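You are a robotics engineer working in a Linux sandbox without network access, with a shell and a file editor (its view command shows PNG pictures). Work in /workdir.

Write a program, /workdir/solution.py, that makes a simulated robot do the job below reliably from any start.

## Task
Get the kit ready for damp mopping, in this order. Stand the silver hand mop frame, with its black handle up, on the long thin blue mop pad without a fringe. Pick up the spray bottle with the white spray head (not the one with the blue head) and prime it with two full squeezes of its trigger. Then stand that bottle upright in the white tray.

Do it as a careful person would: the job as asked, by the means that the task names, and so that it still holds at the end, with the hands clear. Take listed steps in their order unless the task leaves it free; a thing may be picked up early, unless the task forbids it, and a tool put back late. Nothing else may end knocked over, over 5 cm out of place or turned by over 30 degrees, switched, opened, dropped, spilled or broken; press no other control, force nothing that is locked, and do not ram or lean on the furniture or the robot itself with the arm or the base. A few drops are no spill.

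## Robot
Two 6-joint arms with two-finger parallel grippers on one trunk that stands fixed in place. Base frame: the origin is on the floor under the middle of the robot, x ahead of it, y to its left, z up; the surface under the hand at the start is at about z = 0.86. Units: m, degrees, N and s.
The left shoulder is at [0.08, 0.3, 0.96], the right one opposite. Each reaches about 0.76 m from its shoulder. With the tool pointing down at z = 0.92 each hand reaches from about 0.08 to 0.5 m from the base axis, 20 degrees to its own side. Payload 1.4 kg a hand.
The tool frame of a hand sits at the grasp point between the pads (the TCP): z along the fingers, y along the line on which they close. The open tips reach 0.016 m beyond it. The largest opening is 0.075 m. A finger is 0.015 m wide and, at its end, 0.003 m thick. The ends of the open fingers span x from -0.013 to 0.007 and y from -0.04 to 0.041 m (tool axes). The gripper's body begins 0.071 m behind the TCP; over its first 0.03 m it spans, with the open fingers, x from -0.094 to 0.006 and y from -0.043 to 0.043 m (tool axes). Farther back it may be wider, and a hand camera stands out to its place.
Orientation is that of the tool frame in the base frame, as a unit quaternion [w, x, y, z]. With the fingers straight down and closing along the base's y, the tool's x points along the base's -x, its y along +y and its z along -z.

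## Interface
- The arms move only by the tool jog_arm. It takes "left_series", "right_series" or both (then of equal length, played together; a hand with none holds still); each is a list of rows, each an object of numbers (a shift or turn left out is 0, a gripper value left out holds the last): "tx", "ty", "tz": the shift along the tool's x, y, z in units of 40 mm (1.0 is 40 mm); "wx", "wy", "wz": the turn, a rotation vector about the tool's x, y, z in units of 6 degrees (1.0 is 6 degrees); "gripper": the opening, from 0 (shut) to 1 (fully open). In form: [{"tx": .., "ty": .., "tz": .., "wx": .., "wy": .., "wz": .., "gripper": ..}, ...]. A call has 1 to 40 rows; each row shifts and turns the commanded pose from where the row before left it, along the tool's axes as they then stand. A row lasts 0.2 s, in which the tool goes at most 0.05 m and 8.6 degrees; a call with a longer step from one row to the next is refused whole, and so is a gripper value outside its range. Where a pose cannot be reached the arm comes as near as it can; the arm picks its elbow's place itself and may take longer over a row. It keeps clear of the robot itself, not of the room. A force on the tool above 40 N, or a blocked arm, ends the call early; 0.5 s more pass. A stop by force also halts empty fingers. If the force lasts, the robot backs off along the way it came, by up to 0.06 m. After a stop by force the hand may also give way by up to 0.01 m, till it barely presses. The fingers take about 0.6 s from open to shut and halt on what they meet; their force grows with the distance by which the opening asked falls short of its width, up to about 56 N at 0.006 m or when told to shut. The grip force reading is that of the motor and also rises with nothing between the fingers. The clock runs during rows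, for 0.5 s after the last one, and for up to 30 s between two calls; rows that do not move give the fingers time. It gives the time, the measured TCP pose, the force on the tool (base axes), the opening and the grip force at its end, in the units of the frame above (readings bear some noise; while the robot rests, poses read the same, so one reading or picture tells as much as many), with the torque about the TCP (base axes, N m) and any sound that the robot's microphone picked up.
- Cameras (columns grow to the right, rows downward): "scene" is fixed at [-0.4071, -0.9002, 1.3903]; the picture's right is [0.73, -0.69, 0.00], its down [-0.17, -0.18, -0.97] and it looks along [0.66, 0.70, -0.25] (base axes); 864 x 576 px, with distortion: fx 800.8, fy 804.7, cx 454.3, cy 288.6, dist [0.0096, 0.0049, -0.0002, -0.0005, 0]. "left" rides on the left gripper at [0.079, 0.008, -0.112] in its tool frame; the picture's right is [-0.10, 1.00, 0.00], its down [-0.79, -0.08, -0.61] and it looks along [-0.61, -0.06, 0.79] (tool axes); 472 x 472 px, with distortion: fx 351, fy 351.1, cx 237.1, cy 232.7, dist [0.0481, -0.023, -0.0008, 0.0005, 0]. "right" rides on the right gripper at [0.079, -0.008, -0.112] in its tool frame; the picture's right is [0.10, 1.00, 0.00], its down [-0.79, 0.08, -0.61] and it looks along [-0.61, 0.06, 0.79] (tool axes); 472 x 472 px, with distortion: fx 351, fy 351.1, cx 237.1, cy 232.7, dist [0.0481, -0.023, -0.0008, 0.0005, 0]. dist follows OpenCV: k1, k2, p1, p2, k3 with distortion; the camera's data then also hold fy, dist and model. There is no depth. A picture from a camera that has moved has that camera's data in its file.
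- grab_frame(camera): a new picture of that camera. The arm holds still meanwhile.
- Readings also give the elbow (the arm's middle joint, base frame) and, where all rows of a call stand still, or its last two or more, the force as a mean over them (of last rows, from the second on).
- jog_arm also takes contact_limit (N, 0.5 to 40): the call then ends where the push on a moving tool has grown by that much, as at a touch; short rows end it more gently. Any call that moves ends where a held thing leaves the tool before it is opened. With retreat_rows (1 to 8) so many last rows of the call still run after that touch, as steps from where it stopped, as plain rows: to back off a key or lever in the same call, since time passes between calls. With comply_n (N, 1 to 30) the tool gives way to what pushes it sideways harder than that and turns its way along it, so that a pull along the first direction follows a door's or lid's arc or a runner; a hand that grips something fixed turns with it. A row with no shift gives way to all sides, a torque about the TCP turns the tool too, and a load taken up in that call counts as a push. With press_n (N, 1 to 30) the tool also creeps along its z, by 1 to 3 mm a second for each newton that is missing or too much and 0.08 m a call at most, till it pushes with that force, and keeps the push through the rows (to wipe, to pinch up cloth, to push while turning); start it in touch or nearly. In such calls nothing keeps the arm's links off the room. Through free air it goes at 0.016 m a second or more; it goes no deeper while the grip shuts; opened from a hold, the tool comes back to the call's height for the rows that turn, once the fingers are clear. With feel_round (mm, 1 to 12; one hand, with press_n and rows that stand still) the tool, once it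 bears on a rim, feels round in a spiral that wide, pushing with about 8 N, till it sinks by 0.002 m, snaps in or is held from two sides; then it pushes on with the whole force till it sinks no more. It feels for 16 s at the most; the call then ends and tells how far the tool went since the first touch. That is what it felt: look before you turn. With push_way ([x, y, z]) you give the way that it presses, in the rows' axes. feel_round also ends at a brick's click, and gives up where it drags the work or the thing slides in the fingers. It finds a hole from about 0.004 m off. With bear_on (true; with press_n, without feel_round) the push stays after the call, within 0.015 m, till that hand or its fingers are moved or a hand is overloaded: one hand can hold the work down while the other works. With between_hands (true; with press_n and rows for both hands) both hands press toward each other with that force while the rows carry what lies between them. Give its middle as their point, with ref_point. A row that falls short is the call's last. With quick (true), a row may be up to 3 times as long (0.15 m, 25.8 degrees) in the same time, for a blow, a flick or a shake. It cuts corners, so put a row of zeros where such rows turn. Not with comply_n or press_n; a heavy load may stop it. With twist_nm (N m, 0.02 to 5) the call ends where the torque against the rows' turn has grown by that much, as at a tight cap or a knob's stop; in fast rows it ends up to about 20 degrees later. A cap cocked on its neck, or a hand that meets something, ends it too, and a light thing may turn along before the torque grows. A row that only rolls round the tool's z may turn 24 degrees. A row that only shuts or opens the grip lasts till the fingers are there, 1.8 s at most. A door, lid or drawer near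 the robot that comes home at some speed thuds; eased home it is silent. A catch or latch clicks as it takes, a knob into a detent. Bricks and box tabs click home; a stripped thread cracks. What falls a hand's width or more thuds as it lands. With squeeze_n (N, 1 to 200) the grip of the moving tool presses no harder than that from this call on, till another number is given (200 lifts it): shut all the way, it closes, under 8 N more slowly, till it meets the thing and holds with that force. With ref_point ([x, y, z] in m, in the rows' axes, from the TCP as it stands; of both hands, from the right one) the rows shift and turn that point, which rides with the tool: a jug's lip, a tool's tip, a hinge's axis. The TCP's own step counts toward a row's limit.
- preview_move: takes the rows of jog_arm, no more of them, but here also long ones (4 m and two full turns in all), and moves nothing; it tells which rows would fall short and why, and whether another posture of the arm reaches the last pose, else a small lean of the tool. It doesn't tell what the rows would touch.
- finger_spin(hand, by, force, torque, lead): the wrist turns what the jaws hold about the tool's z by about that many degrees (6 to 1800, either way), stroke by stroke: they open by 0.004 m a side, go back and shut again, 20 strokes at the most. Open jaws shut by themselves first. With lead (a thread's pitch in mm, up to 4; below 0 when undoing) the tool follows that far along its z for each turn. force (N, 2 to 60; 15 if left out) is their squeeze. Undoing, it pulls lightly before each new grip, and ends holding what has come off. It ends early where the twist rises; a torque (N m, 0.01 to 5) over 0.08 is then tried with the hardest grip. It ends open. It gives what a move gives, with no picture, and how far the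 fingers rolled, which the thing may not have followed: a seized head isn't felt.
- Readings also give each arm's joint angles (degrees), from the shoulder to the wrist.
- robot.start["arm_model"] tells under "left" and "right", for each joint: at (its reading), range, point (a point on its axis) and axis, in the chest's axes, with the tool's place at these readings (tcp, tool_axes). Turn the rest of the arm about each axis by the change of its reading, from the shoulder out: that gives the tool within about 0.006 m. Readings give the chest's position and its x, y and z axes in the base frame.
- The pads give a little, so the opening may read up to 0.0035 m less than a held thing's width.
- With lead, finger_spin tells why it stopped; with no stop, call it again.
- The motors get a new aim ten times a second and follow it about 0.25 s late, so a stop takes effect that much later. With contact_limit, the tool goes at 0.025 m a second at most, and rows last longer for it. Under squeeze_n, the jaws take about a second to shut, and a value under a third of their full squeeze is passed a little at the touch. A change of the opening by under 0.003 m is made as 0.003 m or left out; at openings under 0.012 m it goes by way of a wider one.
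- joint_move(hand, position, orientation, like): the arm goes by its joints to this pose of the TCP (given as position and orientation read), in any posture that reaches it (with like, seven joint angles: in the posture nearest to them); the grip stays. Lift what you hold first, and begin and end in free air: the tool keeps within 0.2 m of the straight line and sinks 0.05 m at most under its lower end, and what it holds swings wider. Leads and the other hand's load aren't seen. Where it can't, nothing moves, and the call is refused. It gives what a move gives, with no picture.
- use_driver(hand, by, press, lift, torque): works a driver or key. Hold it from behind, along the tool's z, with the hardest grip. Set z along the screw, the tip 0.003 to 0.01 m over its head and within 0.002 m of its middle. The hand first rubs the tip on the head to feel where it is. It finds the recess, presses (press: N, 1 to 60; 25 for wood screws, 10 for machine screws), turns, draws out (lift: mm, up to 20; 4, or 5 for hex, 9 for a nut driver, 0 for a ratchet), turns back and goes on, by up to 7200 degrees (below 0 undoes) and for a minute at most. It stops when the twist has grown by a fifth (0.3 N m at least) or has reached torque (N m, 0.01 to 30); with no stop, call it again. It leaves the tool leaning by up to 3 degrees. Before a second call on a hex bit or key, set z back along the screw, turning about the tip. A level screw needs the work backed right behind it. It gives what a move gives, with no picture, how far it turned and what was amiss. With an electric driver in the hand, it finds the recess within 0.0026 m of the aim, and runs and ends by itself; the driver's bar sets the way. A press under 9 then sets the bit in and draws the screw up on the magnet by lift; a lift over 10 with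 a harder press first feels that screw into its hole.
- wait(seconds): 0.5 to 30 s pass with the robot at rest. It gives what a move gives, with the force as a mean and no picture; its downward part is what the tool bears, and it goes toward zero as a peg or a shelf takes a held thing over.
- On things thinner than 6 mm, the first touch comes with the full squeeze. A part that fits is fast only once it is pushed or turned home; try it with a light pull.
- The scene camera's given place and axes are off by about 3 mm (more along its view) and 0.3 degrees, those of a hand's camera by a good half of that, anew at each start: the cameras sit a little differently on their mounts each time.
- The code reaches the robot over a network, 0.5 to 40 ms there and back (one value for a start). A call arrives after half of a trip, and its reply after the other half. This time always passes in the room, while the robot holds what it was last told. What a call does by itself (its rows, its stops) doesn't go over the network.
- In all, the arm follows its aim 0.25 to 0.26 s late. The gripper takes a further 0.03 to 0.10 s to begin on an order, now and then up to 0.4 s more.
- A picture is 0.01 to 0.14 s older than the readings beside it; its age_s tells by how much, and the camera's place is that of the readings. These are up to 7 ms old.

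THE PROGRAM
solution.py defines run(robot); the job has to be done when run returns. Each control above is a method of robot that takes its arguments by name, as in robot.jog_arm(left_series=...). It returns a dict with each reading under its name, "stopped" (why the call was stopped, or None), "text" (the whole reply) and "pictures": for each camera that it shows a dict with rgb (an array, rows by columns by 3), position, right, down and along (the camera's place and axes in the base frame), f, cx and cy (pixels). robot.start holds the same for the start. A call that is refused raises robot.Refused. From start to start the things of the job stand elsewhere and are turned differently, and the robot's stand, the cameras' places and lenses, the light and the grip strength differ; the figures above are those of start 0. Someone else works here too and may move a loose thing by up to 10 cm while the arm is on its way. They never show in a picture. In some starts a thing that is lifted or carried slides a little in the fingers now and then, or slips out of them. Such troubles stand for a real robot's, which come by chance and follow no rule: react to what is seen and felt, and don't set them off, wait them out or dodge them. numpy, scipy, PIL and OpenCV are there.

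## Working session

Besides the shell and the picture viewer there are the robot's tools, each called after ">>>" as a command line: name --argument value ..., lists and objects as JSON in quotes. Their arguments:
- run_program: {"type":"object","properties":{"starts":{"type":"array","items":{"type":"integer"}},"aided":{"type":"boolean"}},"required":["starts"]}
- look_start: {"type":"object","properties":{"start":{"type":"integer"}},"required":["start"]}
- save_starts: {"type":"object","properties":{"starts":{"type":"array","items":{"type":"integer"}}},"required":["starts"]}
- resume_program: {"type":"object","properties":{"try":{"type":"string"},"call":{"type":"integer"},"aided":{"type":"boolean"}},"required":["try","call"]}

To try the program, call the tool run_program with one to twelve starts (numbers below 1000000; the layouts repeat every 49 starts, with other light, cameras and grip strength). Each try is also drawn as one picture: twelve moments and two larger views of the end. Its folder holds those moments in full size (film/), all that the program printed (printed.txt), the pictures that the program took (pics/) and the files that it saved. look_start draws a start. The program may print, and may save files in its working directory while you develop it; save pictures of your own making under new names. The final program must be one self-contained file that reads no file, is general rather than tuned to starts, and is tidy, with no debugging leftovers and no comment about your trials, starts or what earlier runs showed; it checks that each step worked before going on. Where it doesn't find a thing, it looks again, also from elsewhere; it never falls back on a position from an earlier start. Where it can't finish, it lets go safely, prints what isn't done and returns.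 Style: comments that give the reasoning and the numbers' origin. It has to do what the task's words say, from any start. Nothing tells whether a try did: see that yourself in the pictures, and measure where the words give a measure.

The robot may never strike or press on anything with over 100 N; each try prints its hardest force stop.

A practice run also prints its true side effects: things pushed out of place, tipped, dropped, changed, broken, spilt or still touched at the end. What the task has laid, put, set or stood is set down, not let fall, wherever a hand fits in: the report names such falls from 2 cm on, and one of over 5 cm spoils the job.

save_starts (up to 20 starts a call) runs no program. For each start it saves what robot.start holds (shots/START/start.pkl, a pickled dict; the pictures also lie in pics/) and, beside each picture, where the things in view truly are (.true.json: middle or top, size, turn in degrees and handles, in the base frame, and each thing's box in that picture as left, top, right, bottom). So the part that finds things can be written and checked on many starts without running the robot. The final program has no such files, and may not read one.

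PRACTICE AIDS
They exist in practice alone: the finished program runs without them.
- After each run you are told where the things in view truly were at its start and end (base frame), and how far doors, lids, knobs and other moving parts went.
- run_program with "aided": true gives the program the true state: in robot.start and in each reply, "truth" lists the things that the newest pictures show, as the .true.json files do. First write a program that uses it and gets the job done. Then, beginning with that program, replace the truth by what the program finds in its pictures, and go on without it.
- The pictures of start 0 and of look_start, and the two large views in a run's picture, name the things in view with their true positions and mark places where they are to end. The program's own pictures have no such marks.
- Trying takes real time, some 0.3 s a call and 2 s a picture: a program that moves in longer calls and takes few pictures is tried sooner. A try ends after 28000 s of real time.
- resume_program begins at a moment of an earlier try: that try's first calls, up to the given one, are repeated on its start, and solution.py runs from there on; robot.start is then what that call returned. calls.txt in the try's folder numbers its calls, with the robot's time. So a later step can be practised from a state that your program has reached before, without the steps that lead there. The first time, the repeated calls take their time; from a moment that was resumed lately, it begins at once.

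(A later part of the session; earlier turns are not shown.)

View /workdir/work/m1.png

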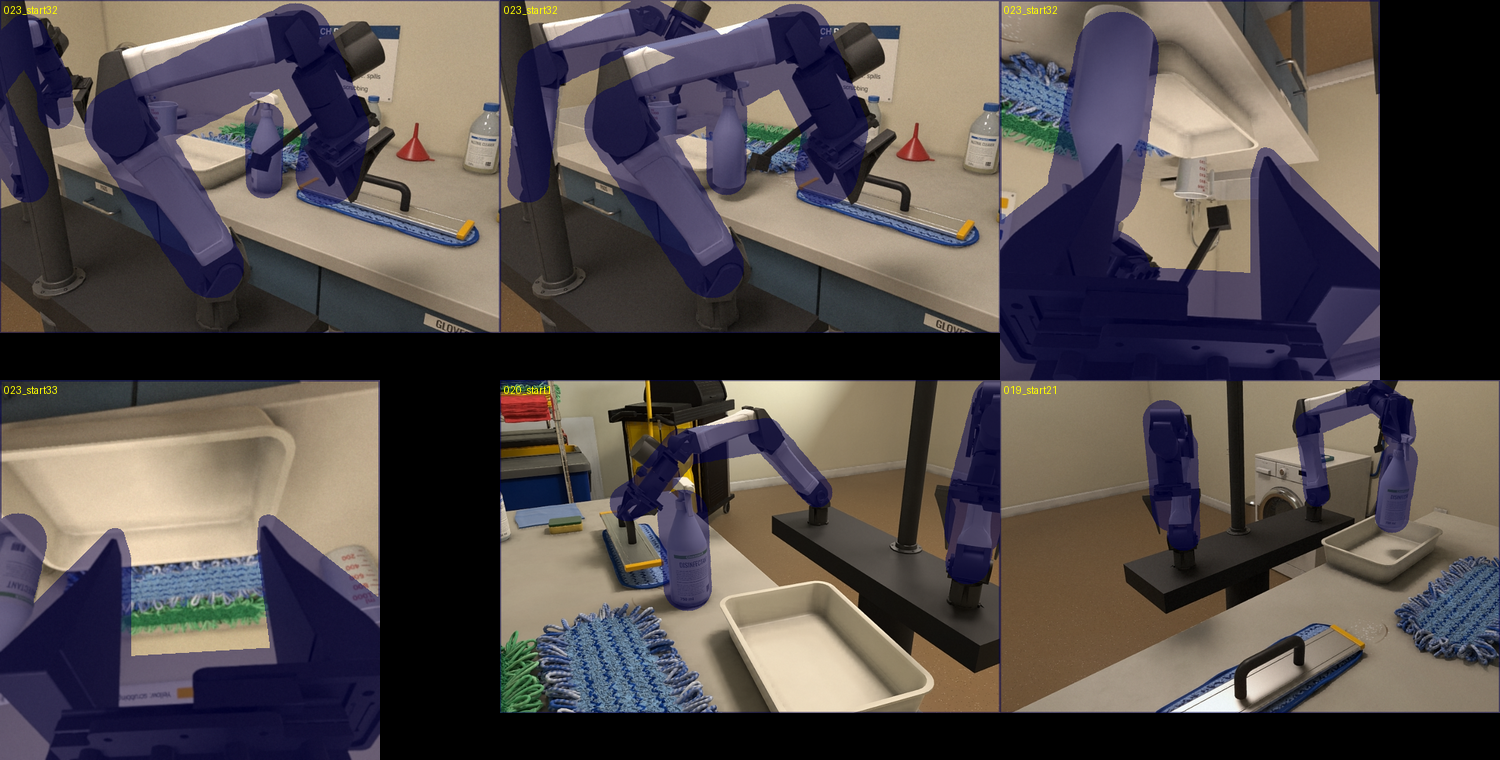

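```bash
cd /workdir; wc -l work/src/*; cat work/src/00_head* work/src/10_geom* work/src/20_shapes*
```

```text
   17 work/src/00_head.py
  249 work/src/10_geom.py
   98 work/src/20_shapes.py
  215 work/src/30_vision.py
  130 work/src/40_plans.py
  411 work/src/50_job.py
 1120 total
"""Stand the mop frame on its pad, prime the spray bottle and stand it in the tray."""
import collections
import itertools
import math

import cv2
import numpy as np
from scipy.spatial import ConvexHull
from scipy.spatial.transform import Rotation

COUNTER = 0.86


class Trouble(Exception):
    """A step did not go as planned; the job looks afresh and tries again."""


# ---------------------------------------------------------------------------
# Poses are 4 x 4 matrices in the base frame; angles are in degrees.
# ---------------------------------------------------------------------------

def shift(x=0.0, y=0.0, z=0.0):
    pose = np.eye(4)
    pose[:3, 3] = x, y, z
    return pose


def turn(axis, angle):
    i, j = {"x": (1, 2), "y": (2, 0), "z": (0, 1)}[axis]
    pose = np.eye(4)
    pose[i, i] = pose[j, j] = math.cos(math.radians(angle))
    pose[j, i] = math.sin(math.radians(angle))
    pose[i, j] = -pose[j, i]
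    return pose


def screw(step):
    """The pose of a shift and a rotation vector (radians), six numbers in all."""
    pose = shift(*step[:3])
    pose[:3, :3] = Rotation.from_rotvec(step[3:]).as_matrix()
    return pose


def unscrew(pose):
    return np.r_[pose[:3, 3], Rotation.from_matrix(pose[:3, :3]).as_rotvec()]


def between(a, b):
    """Pose b as seen from pose a."""
    return np.linalg.inv(a) @ b


def apart(a, b):
    """The distance and the angle between two poses."""
    step = unscrew(between(a, b))
    return np.linalg.norm(step[:3]), math.degrees(np.linalg.norm(step[3:]))


def place(pose, points):
    return np.asarray(points) @ pose[:3, :3].T + pose[:3, 3]


def standing(x, y, heading, z=COUNTER):
    return shift(x, y, z) @ turn("z", heading)


def heading_of(pose):
    return math.degrees(math.atan2(pose[1, 0], pose[0, 0]))


def lean_of(pose):
    return math.degrees(math.acos(min(1.0, pose[2, 2])))


def upright(pose, height):
    """A seen pose put straight on the counter, keeping the place of its point at that height."""
    return standing(*place(pose, (0, 0, height))[:2], heading_of(pose))


def aimed(heading, pitch, roll=0.0):
    """A tool that points along the heading and by pitch below the level.

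    Without roll the fingers close sideways and the camera hangs below them.
    """
    return turn("z", heading) @ turn("y", 90 + pitch) @ turn("z", roll)


def back(distance):
    return shift(z=-distance)


# ---------------------------------------------------------------------------
# The arms. Lengths and ranges are those of robot.start["arm_model"], with the
# joints in the order base, shoulder, elbow, wrist pitch, wrist yaw, roll.
# ---------------------------------------------------------------------------

BASE = {"left": np.array([0.06, 0.3, 0.96]), "right": np.array([0.06, -0.3, 0.96])}
SHOULDER, UPPER_ARM, FOREARM, WRIST = 0.02, 0.264, 0.2522, 0.074
CRANK = 13.77  # the elbow's reading when the arm is stretched straight
HAND = np.array([0.0445, 0.0, 0.166])  # from the wrist's yaw joint to the TCP, tool axes
LOWEST = np.array([-140, -88, 2, -88, -88, -118])
HIGHEST = np.array([140, 118, 175, 88, 88, 118])
STIFFNESS = np.array([80, 80, 80, 10, 10, 10])  # N m per radian, measured by the sag under a load


def pose_of(side, joints):
    base, shoulder, elbow, pitch, yaw, roll = joints
    slopes = np.radians([shoulder, shoulder + elbow - CRANK, shoulder + elbow + pitch])
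    links = np.array([UPPER_ARM, FOREARM, WRIST])
    return (shift(*BASE[side]) @ turn("z", base)
            @ shift(SHOULDER + links @ np.sin(slopes), 0, links @ np.cos(slopes))
            @ turn("y", shoulder + elbow + pitch - 90) @ aimed(yaw, 0, roll) @ shift(*HAND))


def joints_of(side, pose):
    """The joint angles for a pose, elbow up; None where the arm is too short."""
    x, y, z = pose[:3, 3] - pose[:3, :3] @ HAND - BASE[side]
    base = math.degrees(math.atan2(y, x))
    wrist = turn("z", -base) @ pose @ turn("y", -90)
    slope = math.atan2(-wrist[2, 0], wrist[0, 0])
    yaw = math.asin(np.clip(wrist[1, 0], -1, 1))
    roll = math.atan2(-wrist[1, 2], wrist[1, 1])
    out = math.hypot(x, y) - SHOULDER - WRIST * math.cos(slope)
    up = z + WRIST * math.sin(slope)
    cosine = (out ** 2 + up ** 2 - UPPER_ARM ** 2 - FOREARM ** 2) / (2 * UPPER_ARM * FOREARM)
    if abs(cosine) > 1:
        return None
    bend = math.acos(cosine)
    shoulder = math.atan2(out, up) - math.atan2(FOREARM * math.sin(bend), UPPER_ARM + FOREARM * cosine)
    shoulder, elbow, slope, yaw, roll = np.degrees([shoulder, bend, slope, yaw, roll]) + [0, CRANK, 0, 0, 0]
    return np.array([base, shoulder, elbow, slope + 90 - shoulder - elbow, yaw, roll])


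def leeway(side, *poses):
    """Degrees left to the nearest joint limit in the worst of the poses; negative if out of reach.

    The elbow's bend counts a third, since it runs out fast near full stretch.
    """
    least = 90.0
    for pose in poses:
        joints = joints_of(side, pose)
        if joints is None:
            return -90.0
        least = min(least, *(joints - LOWEST), *(HIGHEST - joints), (joints[2] - CRANK) / 3)
    return least


def against_sag(side, pose, load):
    """The pose to command so that the soft joints sag into the given one under a load (N)."""
    joints = joints_of(side, pose)
    if not load or joints is None:
        return pose
    levers = np.array([pose_of(side, joints + nudge)[2, 3] - pose_of(side, joints - nudge)[2, 3]
                       for nudge in np.eye(6) / 2]) / math.radians(1)
    return pose_of(side, joints + np.degrees(load * levers / STIFFNESS))


def drawn_in(side, pose, distance=0.08):
    """The pose pulled level toward the arm's base, from where the arm can swing freely."""
    out = (pose[:3, 3] - pose[:3, :3] @ HAND - BASE[side])[:2]
    return shift(*(-distance * out / np.linalg.norm(out))) @ pose


class Arm:
    """One arm. It keeps track of the commanded pose, from which the rows of jog_arm count."""

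    def __init__(self, robot, side):
        self.robot, self.side = robot, side
        self.reply = robot.start
        self.forget()

    def forget(self):
        """Start afresh from the measured pose, as the robot does after a stop."""
        self.command = self.goal = self.pose
        self.queue, self.load, self.trim = [], 0.0, np.zeros(3)

    @property
    def pose(self):
        w, x, y, z = self.reply[self.side + "_orientation"]
        return screw(np.r_[self.reply[self.side + "_position"], Rotation.from_quat([x, y, z, w]).as_rotvec()])

    @property
    def gap(self):
        return self.reply[self.side + "_finger_gap"]

    def skeleton(self):
        """The corners of a line through the arm, from its foot to the fingers."""
        hand = place(self.pose, [-HAND * (1, 1, 1.4), -HAND * (1, 1, 0.5), (0, 0, -0.03)])
        return [BASE[self.side], self.reply[self.side + "_elbow"], *hand]

    def plan(self, goal=None, load=None, swing=False, step=0.03, trim=None):
        """Add a leg that starts and ends gently: straight, or with swing evenly in the joints.

        The load is the weight that the hand bears at the leg's end, step the longest row.
        """
        start, side = self.goal, self.side
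        goal = start if goal is None else goal
        load = self.load if load is None else load
        if trim is None:
            trim = np.zeros(3) if swing else self.trim
        if leeway(side, goal) < 0:
            self.cancel()
            raise Trouble(f"the {side} hand cannot reach {goal[:3, 3].round(2)}")
        first, last = joints_of(side, start), joints_of(side, goal)
        way = unscrew(between(start, goal))

        def command(part):
            pose = pose_of(side, first + part * (last - first)) if swing else start @ screw(part * way)
            pose = against_sag(side, pose, self.load + part * (load - self.load))
            return shift(*(self.trim + part * (trim - self.trim))) @ pose

        for count in itertools.count(1):
            parts = np.arange(count + 1) / count
            poses = [command(part) for part in parts ** 2 * (3 - 2 * parts)]
            steps = np.array([apart(a, b) for a, b in zip(poses, poses[1:])])
            if (steps < [step, 7.5]).all():  # a row may turn 8.6 degrees
                break
            if count > 80:
                self.cancel()
                raise Trouble(f"the {side} arm has no smooth way to {goal[:3, 3].round(2)}")
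        if not self.queue:
            self.before = self.goal, self.load, self.trim
        self.queue += poses[1:]
        self.goal, self.load, self.trim = goal, load, trim
        return self

    def cancel(self):
        """Drop the legs that are planned but not yet run."""
        if self.queue:
            self.goal, self.load, self.trim = self.before
            self.queue = []

    def play(self, grip=None):
        """Run the planned legs. A stop is trouble, and so is falling short, unless the fingers
        are at work: then a held thing may keep the hand a few degrees off its aim."""
        queue, self.queue = self.queue, []
        for first in range(0, len(queue), 40):
            rows = []
            for pose in queue[first:first + 40]:
                step = unscrew(between(self.command, pose))
                row = dict(zip(("tx", "ty", "tz", "wx", "wy", "wz"),
                               map(float, np.r_[step[:3] / 0.04, np.degrees(step[3:]) / 6])))
                rows.append(row if grip is None else {**row, "gripper": grip})
                self.command = pose
            self.reply = self.robot.jog_arm(**{self.side + "_series": rows})
            if self.reply["stopped"] or (grip is None and "out of reach" in self.reply["text"]):
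                self.forget()
                raise Trouble(self.reply["stopped"] or f"the {self.side} arm fell short")

    def move(self, goal=None, grip=None, **how):
        self.plan(goal, **how).play(grip)

    def settle(self, within=0.0015):
        """Friction leaves the tool some millimetres off its goal: lead the command by the miss."""
        for _ in range(3):
            miss = self.goal[:3, 3] - self.pose[:3, 3]
            if np.linalg.norm(miss) < within:
                break
            self.move(trim=np.clip(self.trim + 0.8 * miss, -0.02, 0.02))

    def fingers(self, opening):
        """Set the opening (0 to 1) during the planned legs, and give it a second more."""
        self.queue += (self.queue or [self.command])[-1:] * 5
        self.play(opening)


# ---------------------------------------------------------------------------
# The things' shapes, as convex parts, with sizes measured in calibrated pictures.
# Each has its origin under its middle, z up, and x along its length or nozzle.
# ---------------------------------------------------------------------------

class Part:
    """A convex part. Its outline is tested at so many points against edges of its tone."""

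    def __init__(self, corners, samples=0, tone="any"):
        self.corners, self.samples, self.tone = np.array(corners, float), samples, tone
        hull = ConvexHull(self.corners)
        self.planes = hull.equations
        face, corner = np.nonzero(hull.neighbors > np.arange(len(self.planes))[:, None])
        self.sides = face, hull.neighbors[face, corner]
        self.ends = [self.corners[hull.simplices[face, (corner + k) % 3]] for k in (1, 2)]

    def rim(self, eye):
        """Points spread over the outline seen from the eye, and the outline's direction at each."""
        facing = self.planes[:, :3] @ eye + self.planes[:, 3] > 0
        left, right = facing[self.sides[0]], facing[self.sides[1]]
        start, end = (ends[left != right] for ends in self.ends)
        if not len(start):
            return np.zeros((0, 3)), np.zeros((0, 3))
        across = np.cross(start - eye, end - eye)
        # All edges run the same way round, so that inside and outside can be told apart.
        sense = np.sign(across @ (self.corners.mean(0) - eye))[:, None]
        lengths = np.linalg.norm(across, axis=1) / np.linalg.norm(start + end - 2 * eye, axis=1)
        at = np.interp((np.arange(self.samples) + 0.5) / self.samples,
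                       np.r_[0, lengths.cumsum() / lengths.sum()], np.arange(len(start) + 1))
        edge = at.astype(int)
        return start[edge] + (at - edge)[:, None] * (end - start)[edge], (sense * (end - start))[edge]

    def hides(self, eye, points):
        """Which points lie in or behind the part."""
        height = self.planes[:, :3] @ eye + self.planes[:, 3] + 0.0003
        rate = (points - eye) @ self.planes[:, :3].T
        cut = -height / np.where(rate == 0, 1e-12, rate)
        return np.where(rate < 0, cut, 0).max(1) < np.where(rate >= 0, cut, 1).min(1).clip(None, 1)


def lathe(*rings):
    """The corners of a round body about z, from (radius, height) pairs."""
    angles = np.radians(np.arange(0, 360, 15))
    return [(r * math.cos(a), r * math.sin(a), h) for r, h in rings for a in angles]


def prism(half_width, *profile):
    """The corners of a flat body, from the (x, z) pairs of its side view."""
    return [(x, y, z) for x, z in profile for y in (-half_width, half_width)]


def rounded(half_length, half_width, radius, *heights):
    """The corners of an oblong with rounded corners, at each of the heights."""
    angles = np.radians(np.arange(0, 91, 15))
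    return [(i * (half_length - radius + radius * math.cos(a)), j * (half_width - radius + radius * math.sin(a)), h)
            for h in heights for i in (-1, 1) for j in (-1, 1) for a in angles]


def tube(radius, *path):
    """The corners of a round bar through the (x, z) points."""
    ball = lathe(*((radius * math.cos(a), radius * math.sin(a)) for a in np.radians(np.arange(-75, 76, 30))))
    return [np.add(corner, (x, 0, z)) for x, z in path for corner in ball]


BOTTLE = [  # body, collar, stem, head, nozzle, and the trigger's two halves
    Part(lathe((0.039, 0), (0.0435, 0.006), (0.0435, 0.128), (0.037, 0.15), (0.017, 0.2), (0.014, 0.212)), 110),
    Part(lathe((0.017, 0.212), (0.017, 0.231)), 36),
    Part(lathe((0.009, 0.231), (0.009, 0.252)), 14),
    Part(prism(0.0115, (-0.034, 0.25), (-0.031, 0.269), (-0.01, 0.277), (0.011, 0.276),
               (0.045, 0.2715), (0.045, 0.256)), 60),
    Part(place(shift(z=0.2645) @ turn("y", 90), lathe((0.008, 0.045), (0.008, 0.056))), 10),
    Part(prism(0.0055, (0.0285, 0.255), (0.0355, 0.255), (0.039, 0.232), (0.032, 0.231)), 14),
    Part(prism(0.0055, (0.039, 0.233), (0.032, 0.232), (0.043, 0.206), (0.048, 0.208)), 20),
]
FRAME = [  # plate and handle bar; at each end a cap, a bend and a post
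    Part(prism(0.042, (-0.207, 0), (-0.207, 0.012), (0.207, 0.012), (0.207, 0)), 40),
    Part(tube(0.0106, (-0.0545, 0.074), (0.0545, 0.074)), 50, "dark"),
] + [part for end in (-1, 1) for part in (
    Part(prism(0.043, *((end * x, z) for x in (0.207, 0.2185) for z in (0.002, 0.012))), 30, "yellow"),
    Part(tube(0.0106, (end * 0.0545, 0.074), (end * 0.0705, 0.06)), 12, "dark"),
    Part(place(shift(end * 0.0705), lathe((0.0106, 0.012), (0.0106, 0.06))), 24, "dark"),
)]
PAD = [Part(rounded(0.216, 0.073, 0.03, 0.002, 0.012) + rounded(0.225, 0.035, 0.01, 0.002, 0.012), 160, "blue")]
TRAY = [  # the rim's outer and inner edge, and the wall
    Part(rounded(0.186, 0.121, 0.034, 0.067, 0.07), 100),
    Part(rounded(0.176, 0.111, 0.024, 0.0705, 0.0707), 70),
    Part(rounded(0.179, 0.114, 0.027, 0.067) + rounded(0.169, 0.104, 0.023, 0), 60),
]


def gripper(gap):
    """The fingers and the gripper's body, in tool axes."""
    finger = [(x, y, 0.016) for x in (-0.008, 0.007) for y in (0, 0.003)] + [
        (x, y, -0.06) for x in (-0.07, 0.006) for y in (0, 0.03)]
    body = list(itertools.product((-0.094, 0.006), (-0.07, 0.07), (-0.06, -0.09)))
    return [Part(np.add(finger, (0, gap / 2, 0)) * (1, side, 1)) for side in (-1, 1)] + [Part(body)]
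```

```bash
cd /workdir; cat work/src/30_vision* work/src/40_plans*
```

```text
# ---------------------------------------------------------------------------
# Seeing: a thing's pose is the one at which its outline lies best on the picture's edges.
# ---------------------------------------------------------------------------

BINS = 12  # edge directions told apart in half a turn


class View:
    """A picture, with its camera and with the distances to its edges."""

    def __init__(self, picture, tool=None, gap=0.0):
        self.picture = picture
        self.eye = np.array(picture["position"])
        self.axes = np.array([picture["right"], picture["down"], picture["along"]])
        self.shade = np.log(cv2.GaussianBlur(picture["rgb"].astype(np.float32), (0, 0), 1.0) + 20)
        self.sight = np.zeros(self.shade.shape[:2], np.float32)  # how far each pixel sees
        self.sight[2:-2, 2:-2] = np.inf
        self.maps = {}
        # How far the camera may be from its given place (m, degrees), and about which point it may be turned.
        if tool is None:
            self.pivot, slack = shift(*self.eye), (0.003, 0.3)
        else:
            self.pivot, slack = shift(*tool[:3, 3]), (0.007, 2.5)
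            self.cover(gripper(gap), tool, 6)  # the camera's mount may be off by that much
        self.slack = np.repeat([slack[0], math.radians(slack[1])], 3)

    def pixels(self, points):
        """Column and row of points in the base frame; far outside for those behind the lens."""
        camera = self.picture
        x, y, z = np.moveaxis((points - self.eye) @ self.axes.T, -1, 0)
        z = np.maximum(z, 1e-3)
        x, y = (x / z).clip(-9, 9), (y / z).clip(-9, 9)
        k1, k2, p1, p2, k3 = camera["dist"]
        square = np.minimum(x * x + y * y, 1.5)
        gain = 1 + square * (k1 + square * (k2 + square * k3))
        return np.stack([camera["f"] * (x * gain + 2 * p1 * x * y + p2 * (square + 2 * x * x)) + camera["cx"],
                         camera["fy"] * (y * gain + 2 * p2 * x * y + p1 * (square + 2 * y * y)) + camera["cy"]], -1)

    def cells(self, points):
        """The rows and columns at which points show; those outside the picture fall on its border."""
        height, width = self.sight.shape
        column, row = np.moveaxis(np.rint(self.pixels(points)).clip(0, [width - 1, height - 1]).astype(int), -1, 0)
        return row, column

    def depths(self, points):
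        return (points - self.eye) @ self.axes[2]

    def shows(self, points):
        return self.depths(points) < self.sight[self.cells(points)]

    def obstruct(self, corners, radius):
        """Take note of a thick line through the corners, which hides what lies behind it."""
        balls = np.concatenate([np.linspace(a, b, 12) for a, b in zip(corners, corners[1:])])
        for pixel, depth in zip(self.pixels(balls).astype(int).tolist(), self.depths(balls)):
            if depth > radius:
                disc = cv2.circle(np.zeros(self.sight.shape, np.uint8), pixel, int(self.picture["f"] * radius / depth), 1, -1)
                np.minimum(self.sight, depth, out=self.sight, where=disc > 0)

    def cover(self, shape, pose, margin):
        """Take a shape and a margin of pixels out of the picture, so that its edges pass for no other's."""
        for part in shape:
            hull = cv2.convexHull(self.pixels(place(pose, part.corners)).astype(np.int32))
            cv2.fillConvexPoly(self.sight, hull, 0)
            cv2.polylines(self.sight, [hull], True, 0, 2 * margin + 1)

    def slopes(self, tone):
        """The picture's gradient for a tone, scaled so that 1 is just an edge.

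        Logarithms and their differences make the light's strength and cast drop out.
        """
        red, green, blue = np.moveaxis(self.shade, -1, 0)
        light = (red + green + blue) / 3
        if tone == "any":
            layers = [light, cv2.GaussianBlur(blue - red, (0, 0), 0.8)]
        else:
            layers = [{"dark": -light, "blue": (blue - red).clip(0, 0.3),
                       "yellow": (np.minimum(red, green + 0.25) - blue).clip(0.5, 1.1)}[tone]]
        slopes = np.array([[cv2.Sobel(layer, cv2.CV_32F, *way) / 8 for way in ((1, 0), (0, 1))] for layer in layers])
        if tone != "any":
            return slopes[0] / 0.045
        sizes = np.hypot(slopes[:, 0], slopes[:, 1])
        grain = np.maximum(3.5 * np.median(sizes, axis=(1, 2)), 0.006)[:, None, None]
        return np.where(sizes[0] / grain[0] > sizes[1] / grain[1], slopes[0] / grain[0], slopes[1] / grain[1])

    def distances(self, tone):
        """For each edge direction, the distance from every pixel to the nearest such edge.

        Where edges crowd, as in a fringe, any outline would fit, so distances there are stretched.
        """
        if tone not in self.maps:
            dx, dy = self.slopes(tone)
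            edges = cv2.Canny(*((100 * d).clip(-3e4, 3e4).astype(np.int16) for d in (dx, dy)), 80, 140, L2gradient=True)
            count = BINS if tone == "any" else 2 * BINS  # a tone has an inside and an outside
            way = np.arctan2(dy, dx) * BINS / np.pi
            maps = []
            for k in range(count):
                near = np.abs((way - k + count / 2) % count - count / 2) < 1.1
                plain = np.minimum(cv2.distanceTransform(np.uint8(~(near & (edges > 0))), cv2.DIST_L2, 5), 200)
                stretch = np.maximum(6 / cv2.blur(plain + 0.1, (31, 31)), 1)
                maps.append((plain + 0.5) * stretch - 0.5)
            self.maps[tone] = np.array(maps)
        return self.maps[tone]


class Outline:
    """The points of a shape's outline that a view shows when the shape is near this pose."""

    def __init__(self, view, shape, pose):
        self.view = view
        eye = place(np.linalg.inv(pose), view.eye)
        rims = [part.rim(eye) for part in shape]
        points, ways = (np.concatenate(both) for both in zip(*rims))
        owner = np.repeat(np.arange(len(shape)), [len(rim[0]) for rim in rims])
        shown = np.ones(len(points), bool)
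        for k, part in enumerate(shape):
            shown &= (owner == k) | ~part.hides(eye, points)
        self.points, ways, owner = points[shown], ways[shown], owner[shown]
        way = view.pixels(place(pose, self.points + 0.01 * ways)) - view.pixels(place(pose, self.points))
        self.inward = np.rint(np.arctan2(way[:, 0], -way[:, 1]) * BINS / np.pi).astype(int)
        self.tones = np.array([shape[k].tone for k in owner])

    def gaps(self, poses):
        """For each pose and point: the pixels to a fitting edge, and whether the point is in sight."""
        view = self.view
        points = self.points @ poses[:, :3, :3].transpose(0, 2, 1) + poses[:, None, :3, 3]
        row, column = view.cells(points)
        gaps = np.zeros(row.shape, np.float32)
        for tone in set(self.tones):
            maps, own = view.distances(tone), self.tones == tone
            gaps[:, own] = maps[self.inward[own] % len(maps), row[:, own], column[:, own]]
        return gaps, view.depths(points) < view.sight[row, column]

    def match(self, poses, blur):
        """The share of the points in sight that lie on edges; few points in sight count for less."""
        gaps, seen = self.gaps(poses)
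        return (seen / (1 + (gaps / blur) ** 2)).sum(1) / (seen.sum(1) + 0.15 * len(self.points) + 1)


def screws(steps):
    poses = np.tile(np.eye(4), (len(steps), 1, 1))
    poses[:, :3, 3] = steps[:, :3]
    poses[:, :3, :3] = Rotation.from_rotvec(steps[:, 3:]).as_matrix()
    return poses


class Search:
    """The search for a shape round a guess.

    A sample has nine numbers: the thing's shift in x and y, its turn about its own upright
    axis, and the six of the camera's error, the latter in units of their expected size. The doubt
    is the part of that error which the guess does not hold already.
    """

    def __init__(self, view, shape, guess, doubt=1.0):
        self.view, self.shape, self.guess, self.slack = view, shape, guess, doubt * view.slack
        self.random = np.random.default_rng(0)

    def poses(self, samples):
        view = self.view
        things = self.guess @ screws(np.outer(np.radians(samples[:, 2]), [0, 0, 0, 0, 0, 1]))
        things[:, :2, 3] += samples[:, :2]
        return view.pivot @ screws(samples[:, 3:] * self.slack) @ np.linalg.inv(view.pivot) @ things

    def rank(self, middle, samples, blur):
        """The samples and their worth, best first. A large camera error costs a little."""
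        outline = Outline(self.view, self.shape, self.poses(middle[None])[0])
        worth = outline.match(self.poses(samples), blur) - 0.005 * (samples[:, 3:] ** 2).sum(1)
        order = np.argsort(-worth)
        return samples[order], worth[order]

    def climb(self, mean, cover, blurs):
        """Sample ever more closely round the best samples; gives their worth, mean and covariance."""
        for blur in blurs:
            samples, worth = self.rank(mean, self.random.multivariate_normal(mean, cover, 300), blur)
            cover = 0.3 * cover + 0.7 * (samples[:30] - mean).T @ (samples[:30] - mean) / 30
            mean = samples[:30].mean(0)
        return worth[:30].mean(), mean, cover

    def best(self, stray, swivel):
        """The best pose within the stray (m, in x and y) and the swivel (degrees), and its match."""
        # An outline's points hold for some 10 degrees of view, so the range is cut into such cells.
        span = np.r_[np.broadcast_to(stray, 2), swivel]
        distance = np.linalg.norm(self.guess[:3, 3] - self.view.eye)
        counts = np.ceil(span / [0.07 * distance, 0.07 * distance, 10]).clip(1).astype(int)
        half = span / counts
        found = []
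        for cell in np.ndindex(*counts):
            middle = np.r_[half * (2 * np.array(cell) + 1) - span, np.zeros(6)]
            if self.view.shows(place(self.poses(middle[None])[0], sketch(self.shape))).any():
                count = max(250, 3000 // counts.prod())
                samples = middle + np.c_[self.random.uniform(-half, half, (count, 3)), self.random.normal(size=(count, 6))]
                samples, worth = self.rank(middle, samples, 8)
                found += zip(worth[:count // 250], samples)
        if not found:
            return self.guess, 0.0
        cover = np.diag(np.r_[half / 3, np.full(6, 0.7)] ** 2)
        rough = [self.climb(sample, cover, (7, 6, 5, 4, 3.5)) for _, sample in sorted(found, key=lambda f: -f[0])[:10]]
        fine = [self.climb(mean, 2 * cover, np.geomspace(3.5, 1.5, 12))
                for _, mean, cover in sorted(rough, key=lambda f: -f[0])[:3]]
        pose = self.poses(max(fine, key=lambda f: f[0])[1][None])
        return pose[0], Outline(self.view, self.shape, pose[0]).match(pose, 1.5)[0]


def sketch(shape):
    """A few dozen points that mark the room a shape takes."""
    corners = np.concatenate([part.corners for part in shape])
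    return corners[::len(corners) // 40]


def has_white_head(view, bottle):
    """The other bottle's head is blue; in a white one blue and red stay close in any light."""
    red, _, blue = view.shade[view.cells(place(bottle, [(x, 0, 0.264) for x in (-0.02, 0, 0.02)]))].T
    return np.median(blue - red) < 0.25


# ---------------------------------------------------------------------------
# Where to grip and where to carry. A grip is the tool's pose as seen from the thing.
# ---------------------------------------------------------------------------

HANDLE, COLLAR, HEAD = 0.074, 0.2215, 0.264  # heights of the places that are gripped
WEIGHT = {"frame": 4.7, "bottle": 7.7}  # N
PAD_TOP, TRAY_FLOOR = 0.012, 0.004
HALF_SIZE = {"pad": (0.225, 0.073), "tray": (0.186, 0.121), "frame": (0.22, 0.043)}
BOTTLE_RADIUS = 0.0435
OVER_RIM = 0.095  # the tray's rim is 0.07 high, and a loaded arm may be 0.015 lower than meant
LONGEST_LEAD = 0.066  # an arm that sags about 0.08 m below its command counts as blocked

# The trigger's front and the collar's back are 0.062 apart, and 0.048 when it is squeezed home.
# The right hand comes from the side and shuts on both, so the squeeze does not push the bottle.
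# It points 10 degrees up, which keeps the broad roots of its fingers 0.008 m below the left hand's.
PINCH = shift(0.015, 0, 0.22) @ aimed(90, -10) @ back(0.006)


def handle_grip(pitch):
    """Across the frame's handle bar, slanting down from the robot's side."""
    return shift(z=HANDLE) @ aimed(-90, pitch, -90) @ back(-0.004)


def collar_grip(slant):
    """Level on the bottle's collar, from behind it and by the slant to one side."""
    return shift(z=COLLAR) @ aimed(-slant, 0) @ back(0.005)


def head_grip(pitch):
    """On the spray head from behind and above, which leaves collar and trigger to the other hand."""
    return shift(z=HEAD) @ aimed(0, pitch)


def short_of(tool, distance):
    """The pose that far before a grip.

    Fingers that close sideways never come from above: the camera under them would lose the bottle's neck.
    """
    pose = tool @ back(distance)
    if abs(tool[2, 1]) < 0.5:
        pose[2, 3] = min(pose[2, 3], tool[2, 3])
    return pose


def ease(side, tool, standoff):
    """The leeway of a grip with its ways in and out and a lift; more than 12 degrees is no better."""
    return min(12, leeway(side, tool, short_of(tool, standoff), tool @ back(standoff), shift(z=0.04) @ tool))


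def overload(tool):
    """By how many millimetres the left arm would sag too far with the bottle."""
    return 1000 * max(0, apart(tool, against_sag("left", tool, WEIGHT["bottle"]))[0] - LONGEST_LEAD)


def clear_way(things, start, end):
    """Whether the bottle's foot keeps 0.03 m off the pad and the tray, or at least as far as it is."""
    spots = start[:3, 3] + np.linspace(0, 1, 5)[:, None] * (end - start)[:3, 3]
    for name in ("pad", "tray"):
        beyond = np.abs(place(np.linalg.inv(things[name]), spots)[:, :2]) - HALF_SIZE[name]
        room = np.linalg.norm(beyond.clip(0), axis=1) - BOTTLE_RADIUS
        if room[-1] < 0.03 or room.min() < min(0.03, room[0] - 0.002):
            return False
    return True


def plan_handle(frame, pad):
    """The steepest grip with which the right hand reaches both the frame and the pad."""
    def worth(pitch):
        return min(9, *(ease("right", pose @ handle_grip(pitch), 0.1) for pose in (frame, pad))) + pitch / 100
    return handle_grip(max(range(15, 51, 5), key=worth))


def plan_hold(bottle):
    """The left hand's best grip on the head, after its leeway. Flat grips crowd the right hand and count for less."""
    room, pitch = max((ease("left", bottle @ head_grip(pitch), 0.08) - (25 - pitch) / 3, pitch) for pitch in (15, 20, 25))
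    return room, head_grip(pitch)


def plan_turn(bottle, things, nearest, sides):
    """The hand, grip and new stand with which the bottle is turned for the left hand to hold.

    Where one turn cannot do that, the plan brings the nozzle as near to straight ahead as it can.
    """
    # Up to 50 degrees of slant the fingers miss the trigger; from the front it passes between them.
    picks = [(side, collar_grip(slant), 0.1 * min(abs(slant), 60), ease(side, bottle @ collar_grip(slant), 0.09))
             for side in sides for slant in (*range(-50, 51, 5), 180)]
    picks = [pick for pick in picks if pick[3] > 3]
    x, y = bottle[:2, 3]
    spots = [spot for spot in itertools.product(np.arange(max(x, nearest), nearest - 0.001, -0.02), y + 0.02 * np.arange(-6, 9))
             if clear_way(things, bottle, standing(*spot, 0))]
    stands = [standing(*spot, heading) for spot in spots for heading in (-90, -60, -40, *range(-25, 26, 5), 40, 60, 90)]
    merits = [max(plan_hold(stand)[0], -10) - 0.05 * abs(heading_of(stand)) - 15 * apart(stand, bottle)[0] for stand in stands]
    best, plan = -math.inf, None
    for k in np.argsort(merits)[::-1]:
        if merits[k] + 6 < best:
            break
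        for side, grip, cost, room in picks:
            room = min(room, ease(side, stands[k] @ grip, 0.07))
            if room > 3 and merits[k] + room / 2 - cost > best:
                best, plan = merits[k] + room / 2 - cost, (side, grip, stands[k])
    if plan is None:
        raise Trouble("no hand can turn the bottle where it stands")
    return plan


def plan_priming(bottle, things, grip):
    """Where to hold the bottle so that both hands are at ease: low, where the counter is free."""
    def worth(pose):
        low = pose[2, 3] < COUNTER + OVER_RIM / 2
        if low and not clear_way(things, bottle, pose):
            return -math.inf
        pinch = pose @ PINCH
        room = min(12, leeway("left", pose @ grip), leeway("right", pinch, pinch @ back(0.09), drawn_in("right", pinch @ back(0.09))))
        return room + 4 * low - overload(pose @ grip) - 10 * apart(pose, bottle)[0]
    return max((standing(x, y, heading, COUNTER + lift) for x in (0.42, 0.44, 0.47) for y in np.arange(-0.1, 0.19, 0.02)
                for heading in range(-25, 1, 5) for lift in (0.045, OVER_RIM)), key=worth)


def plan_stand(tray, grip):
    """The bottle's stand in the tray: near the middle, and easy for the loaded left arm."""
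    def worth(stand):
        high = shift(z=OVER_RIM) @ stand @ grip
        along, across = between(tray, stand)[:2, 3]
        return (min(ease("left", stand @ grip, 0.08), leeway("left", high)) - overload(high)
                - 20 * abs(along) - 100 * abs(across) - 0.02 * abs(heading_of(stand) + 10))
    return max((standing(*place(tray, (along, across, 0))[:2], heading, COUNTER + TRAY_FLOOR)
                for along in (-0.08, -0.04, 0, 0.04, 0.08) for across in (-0.02, 0, 0.02)
                for heading in range(-45, 46, 15)), key=worth)
```

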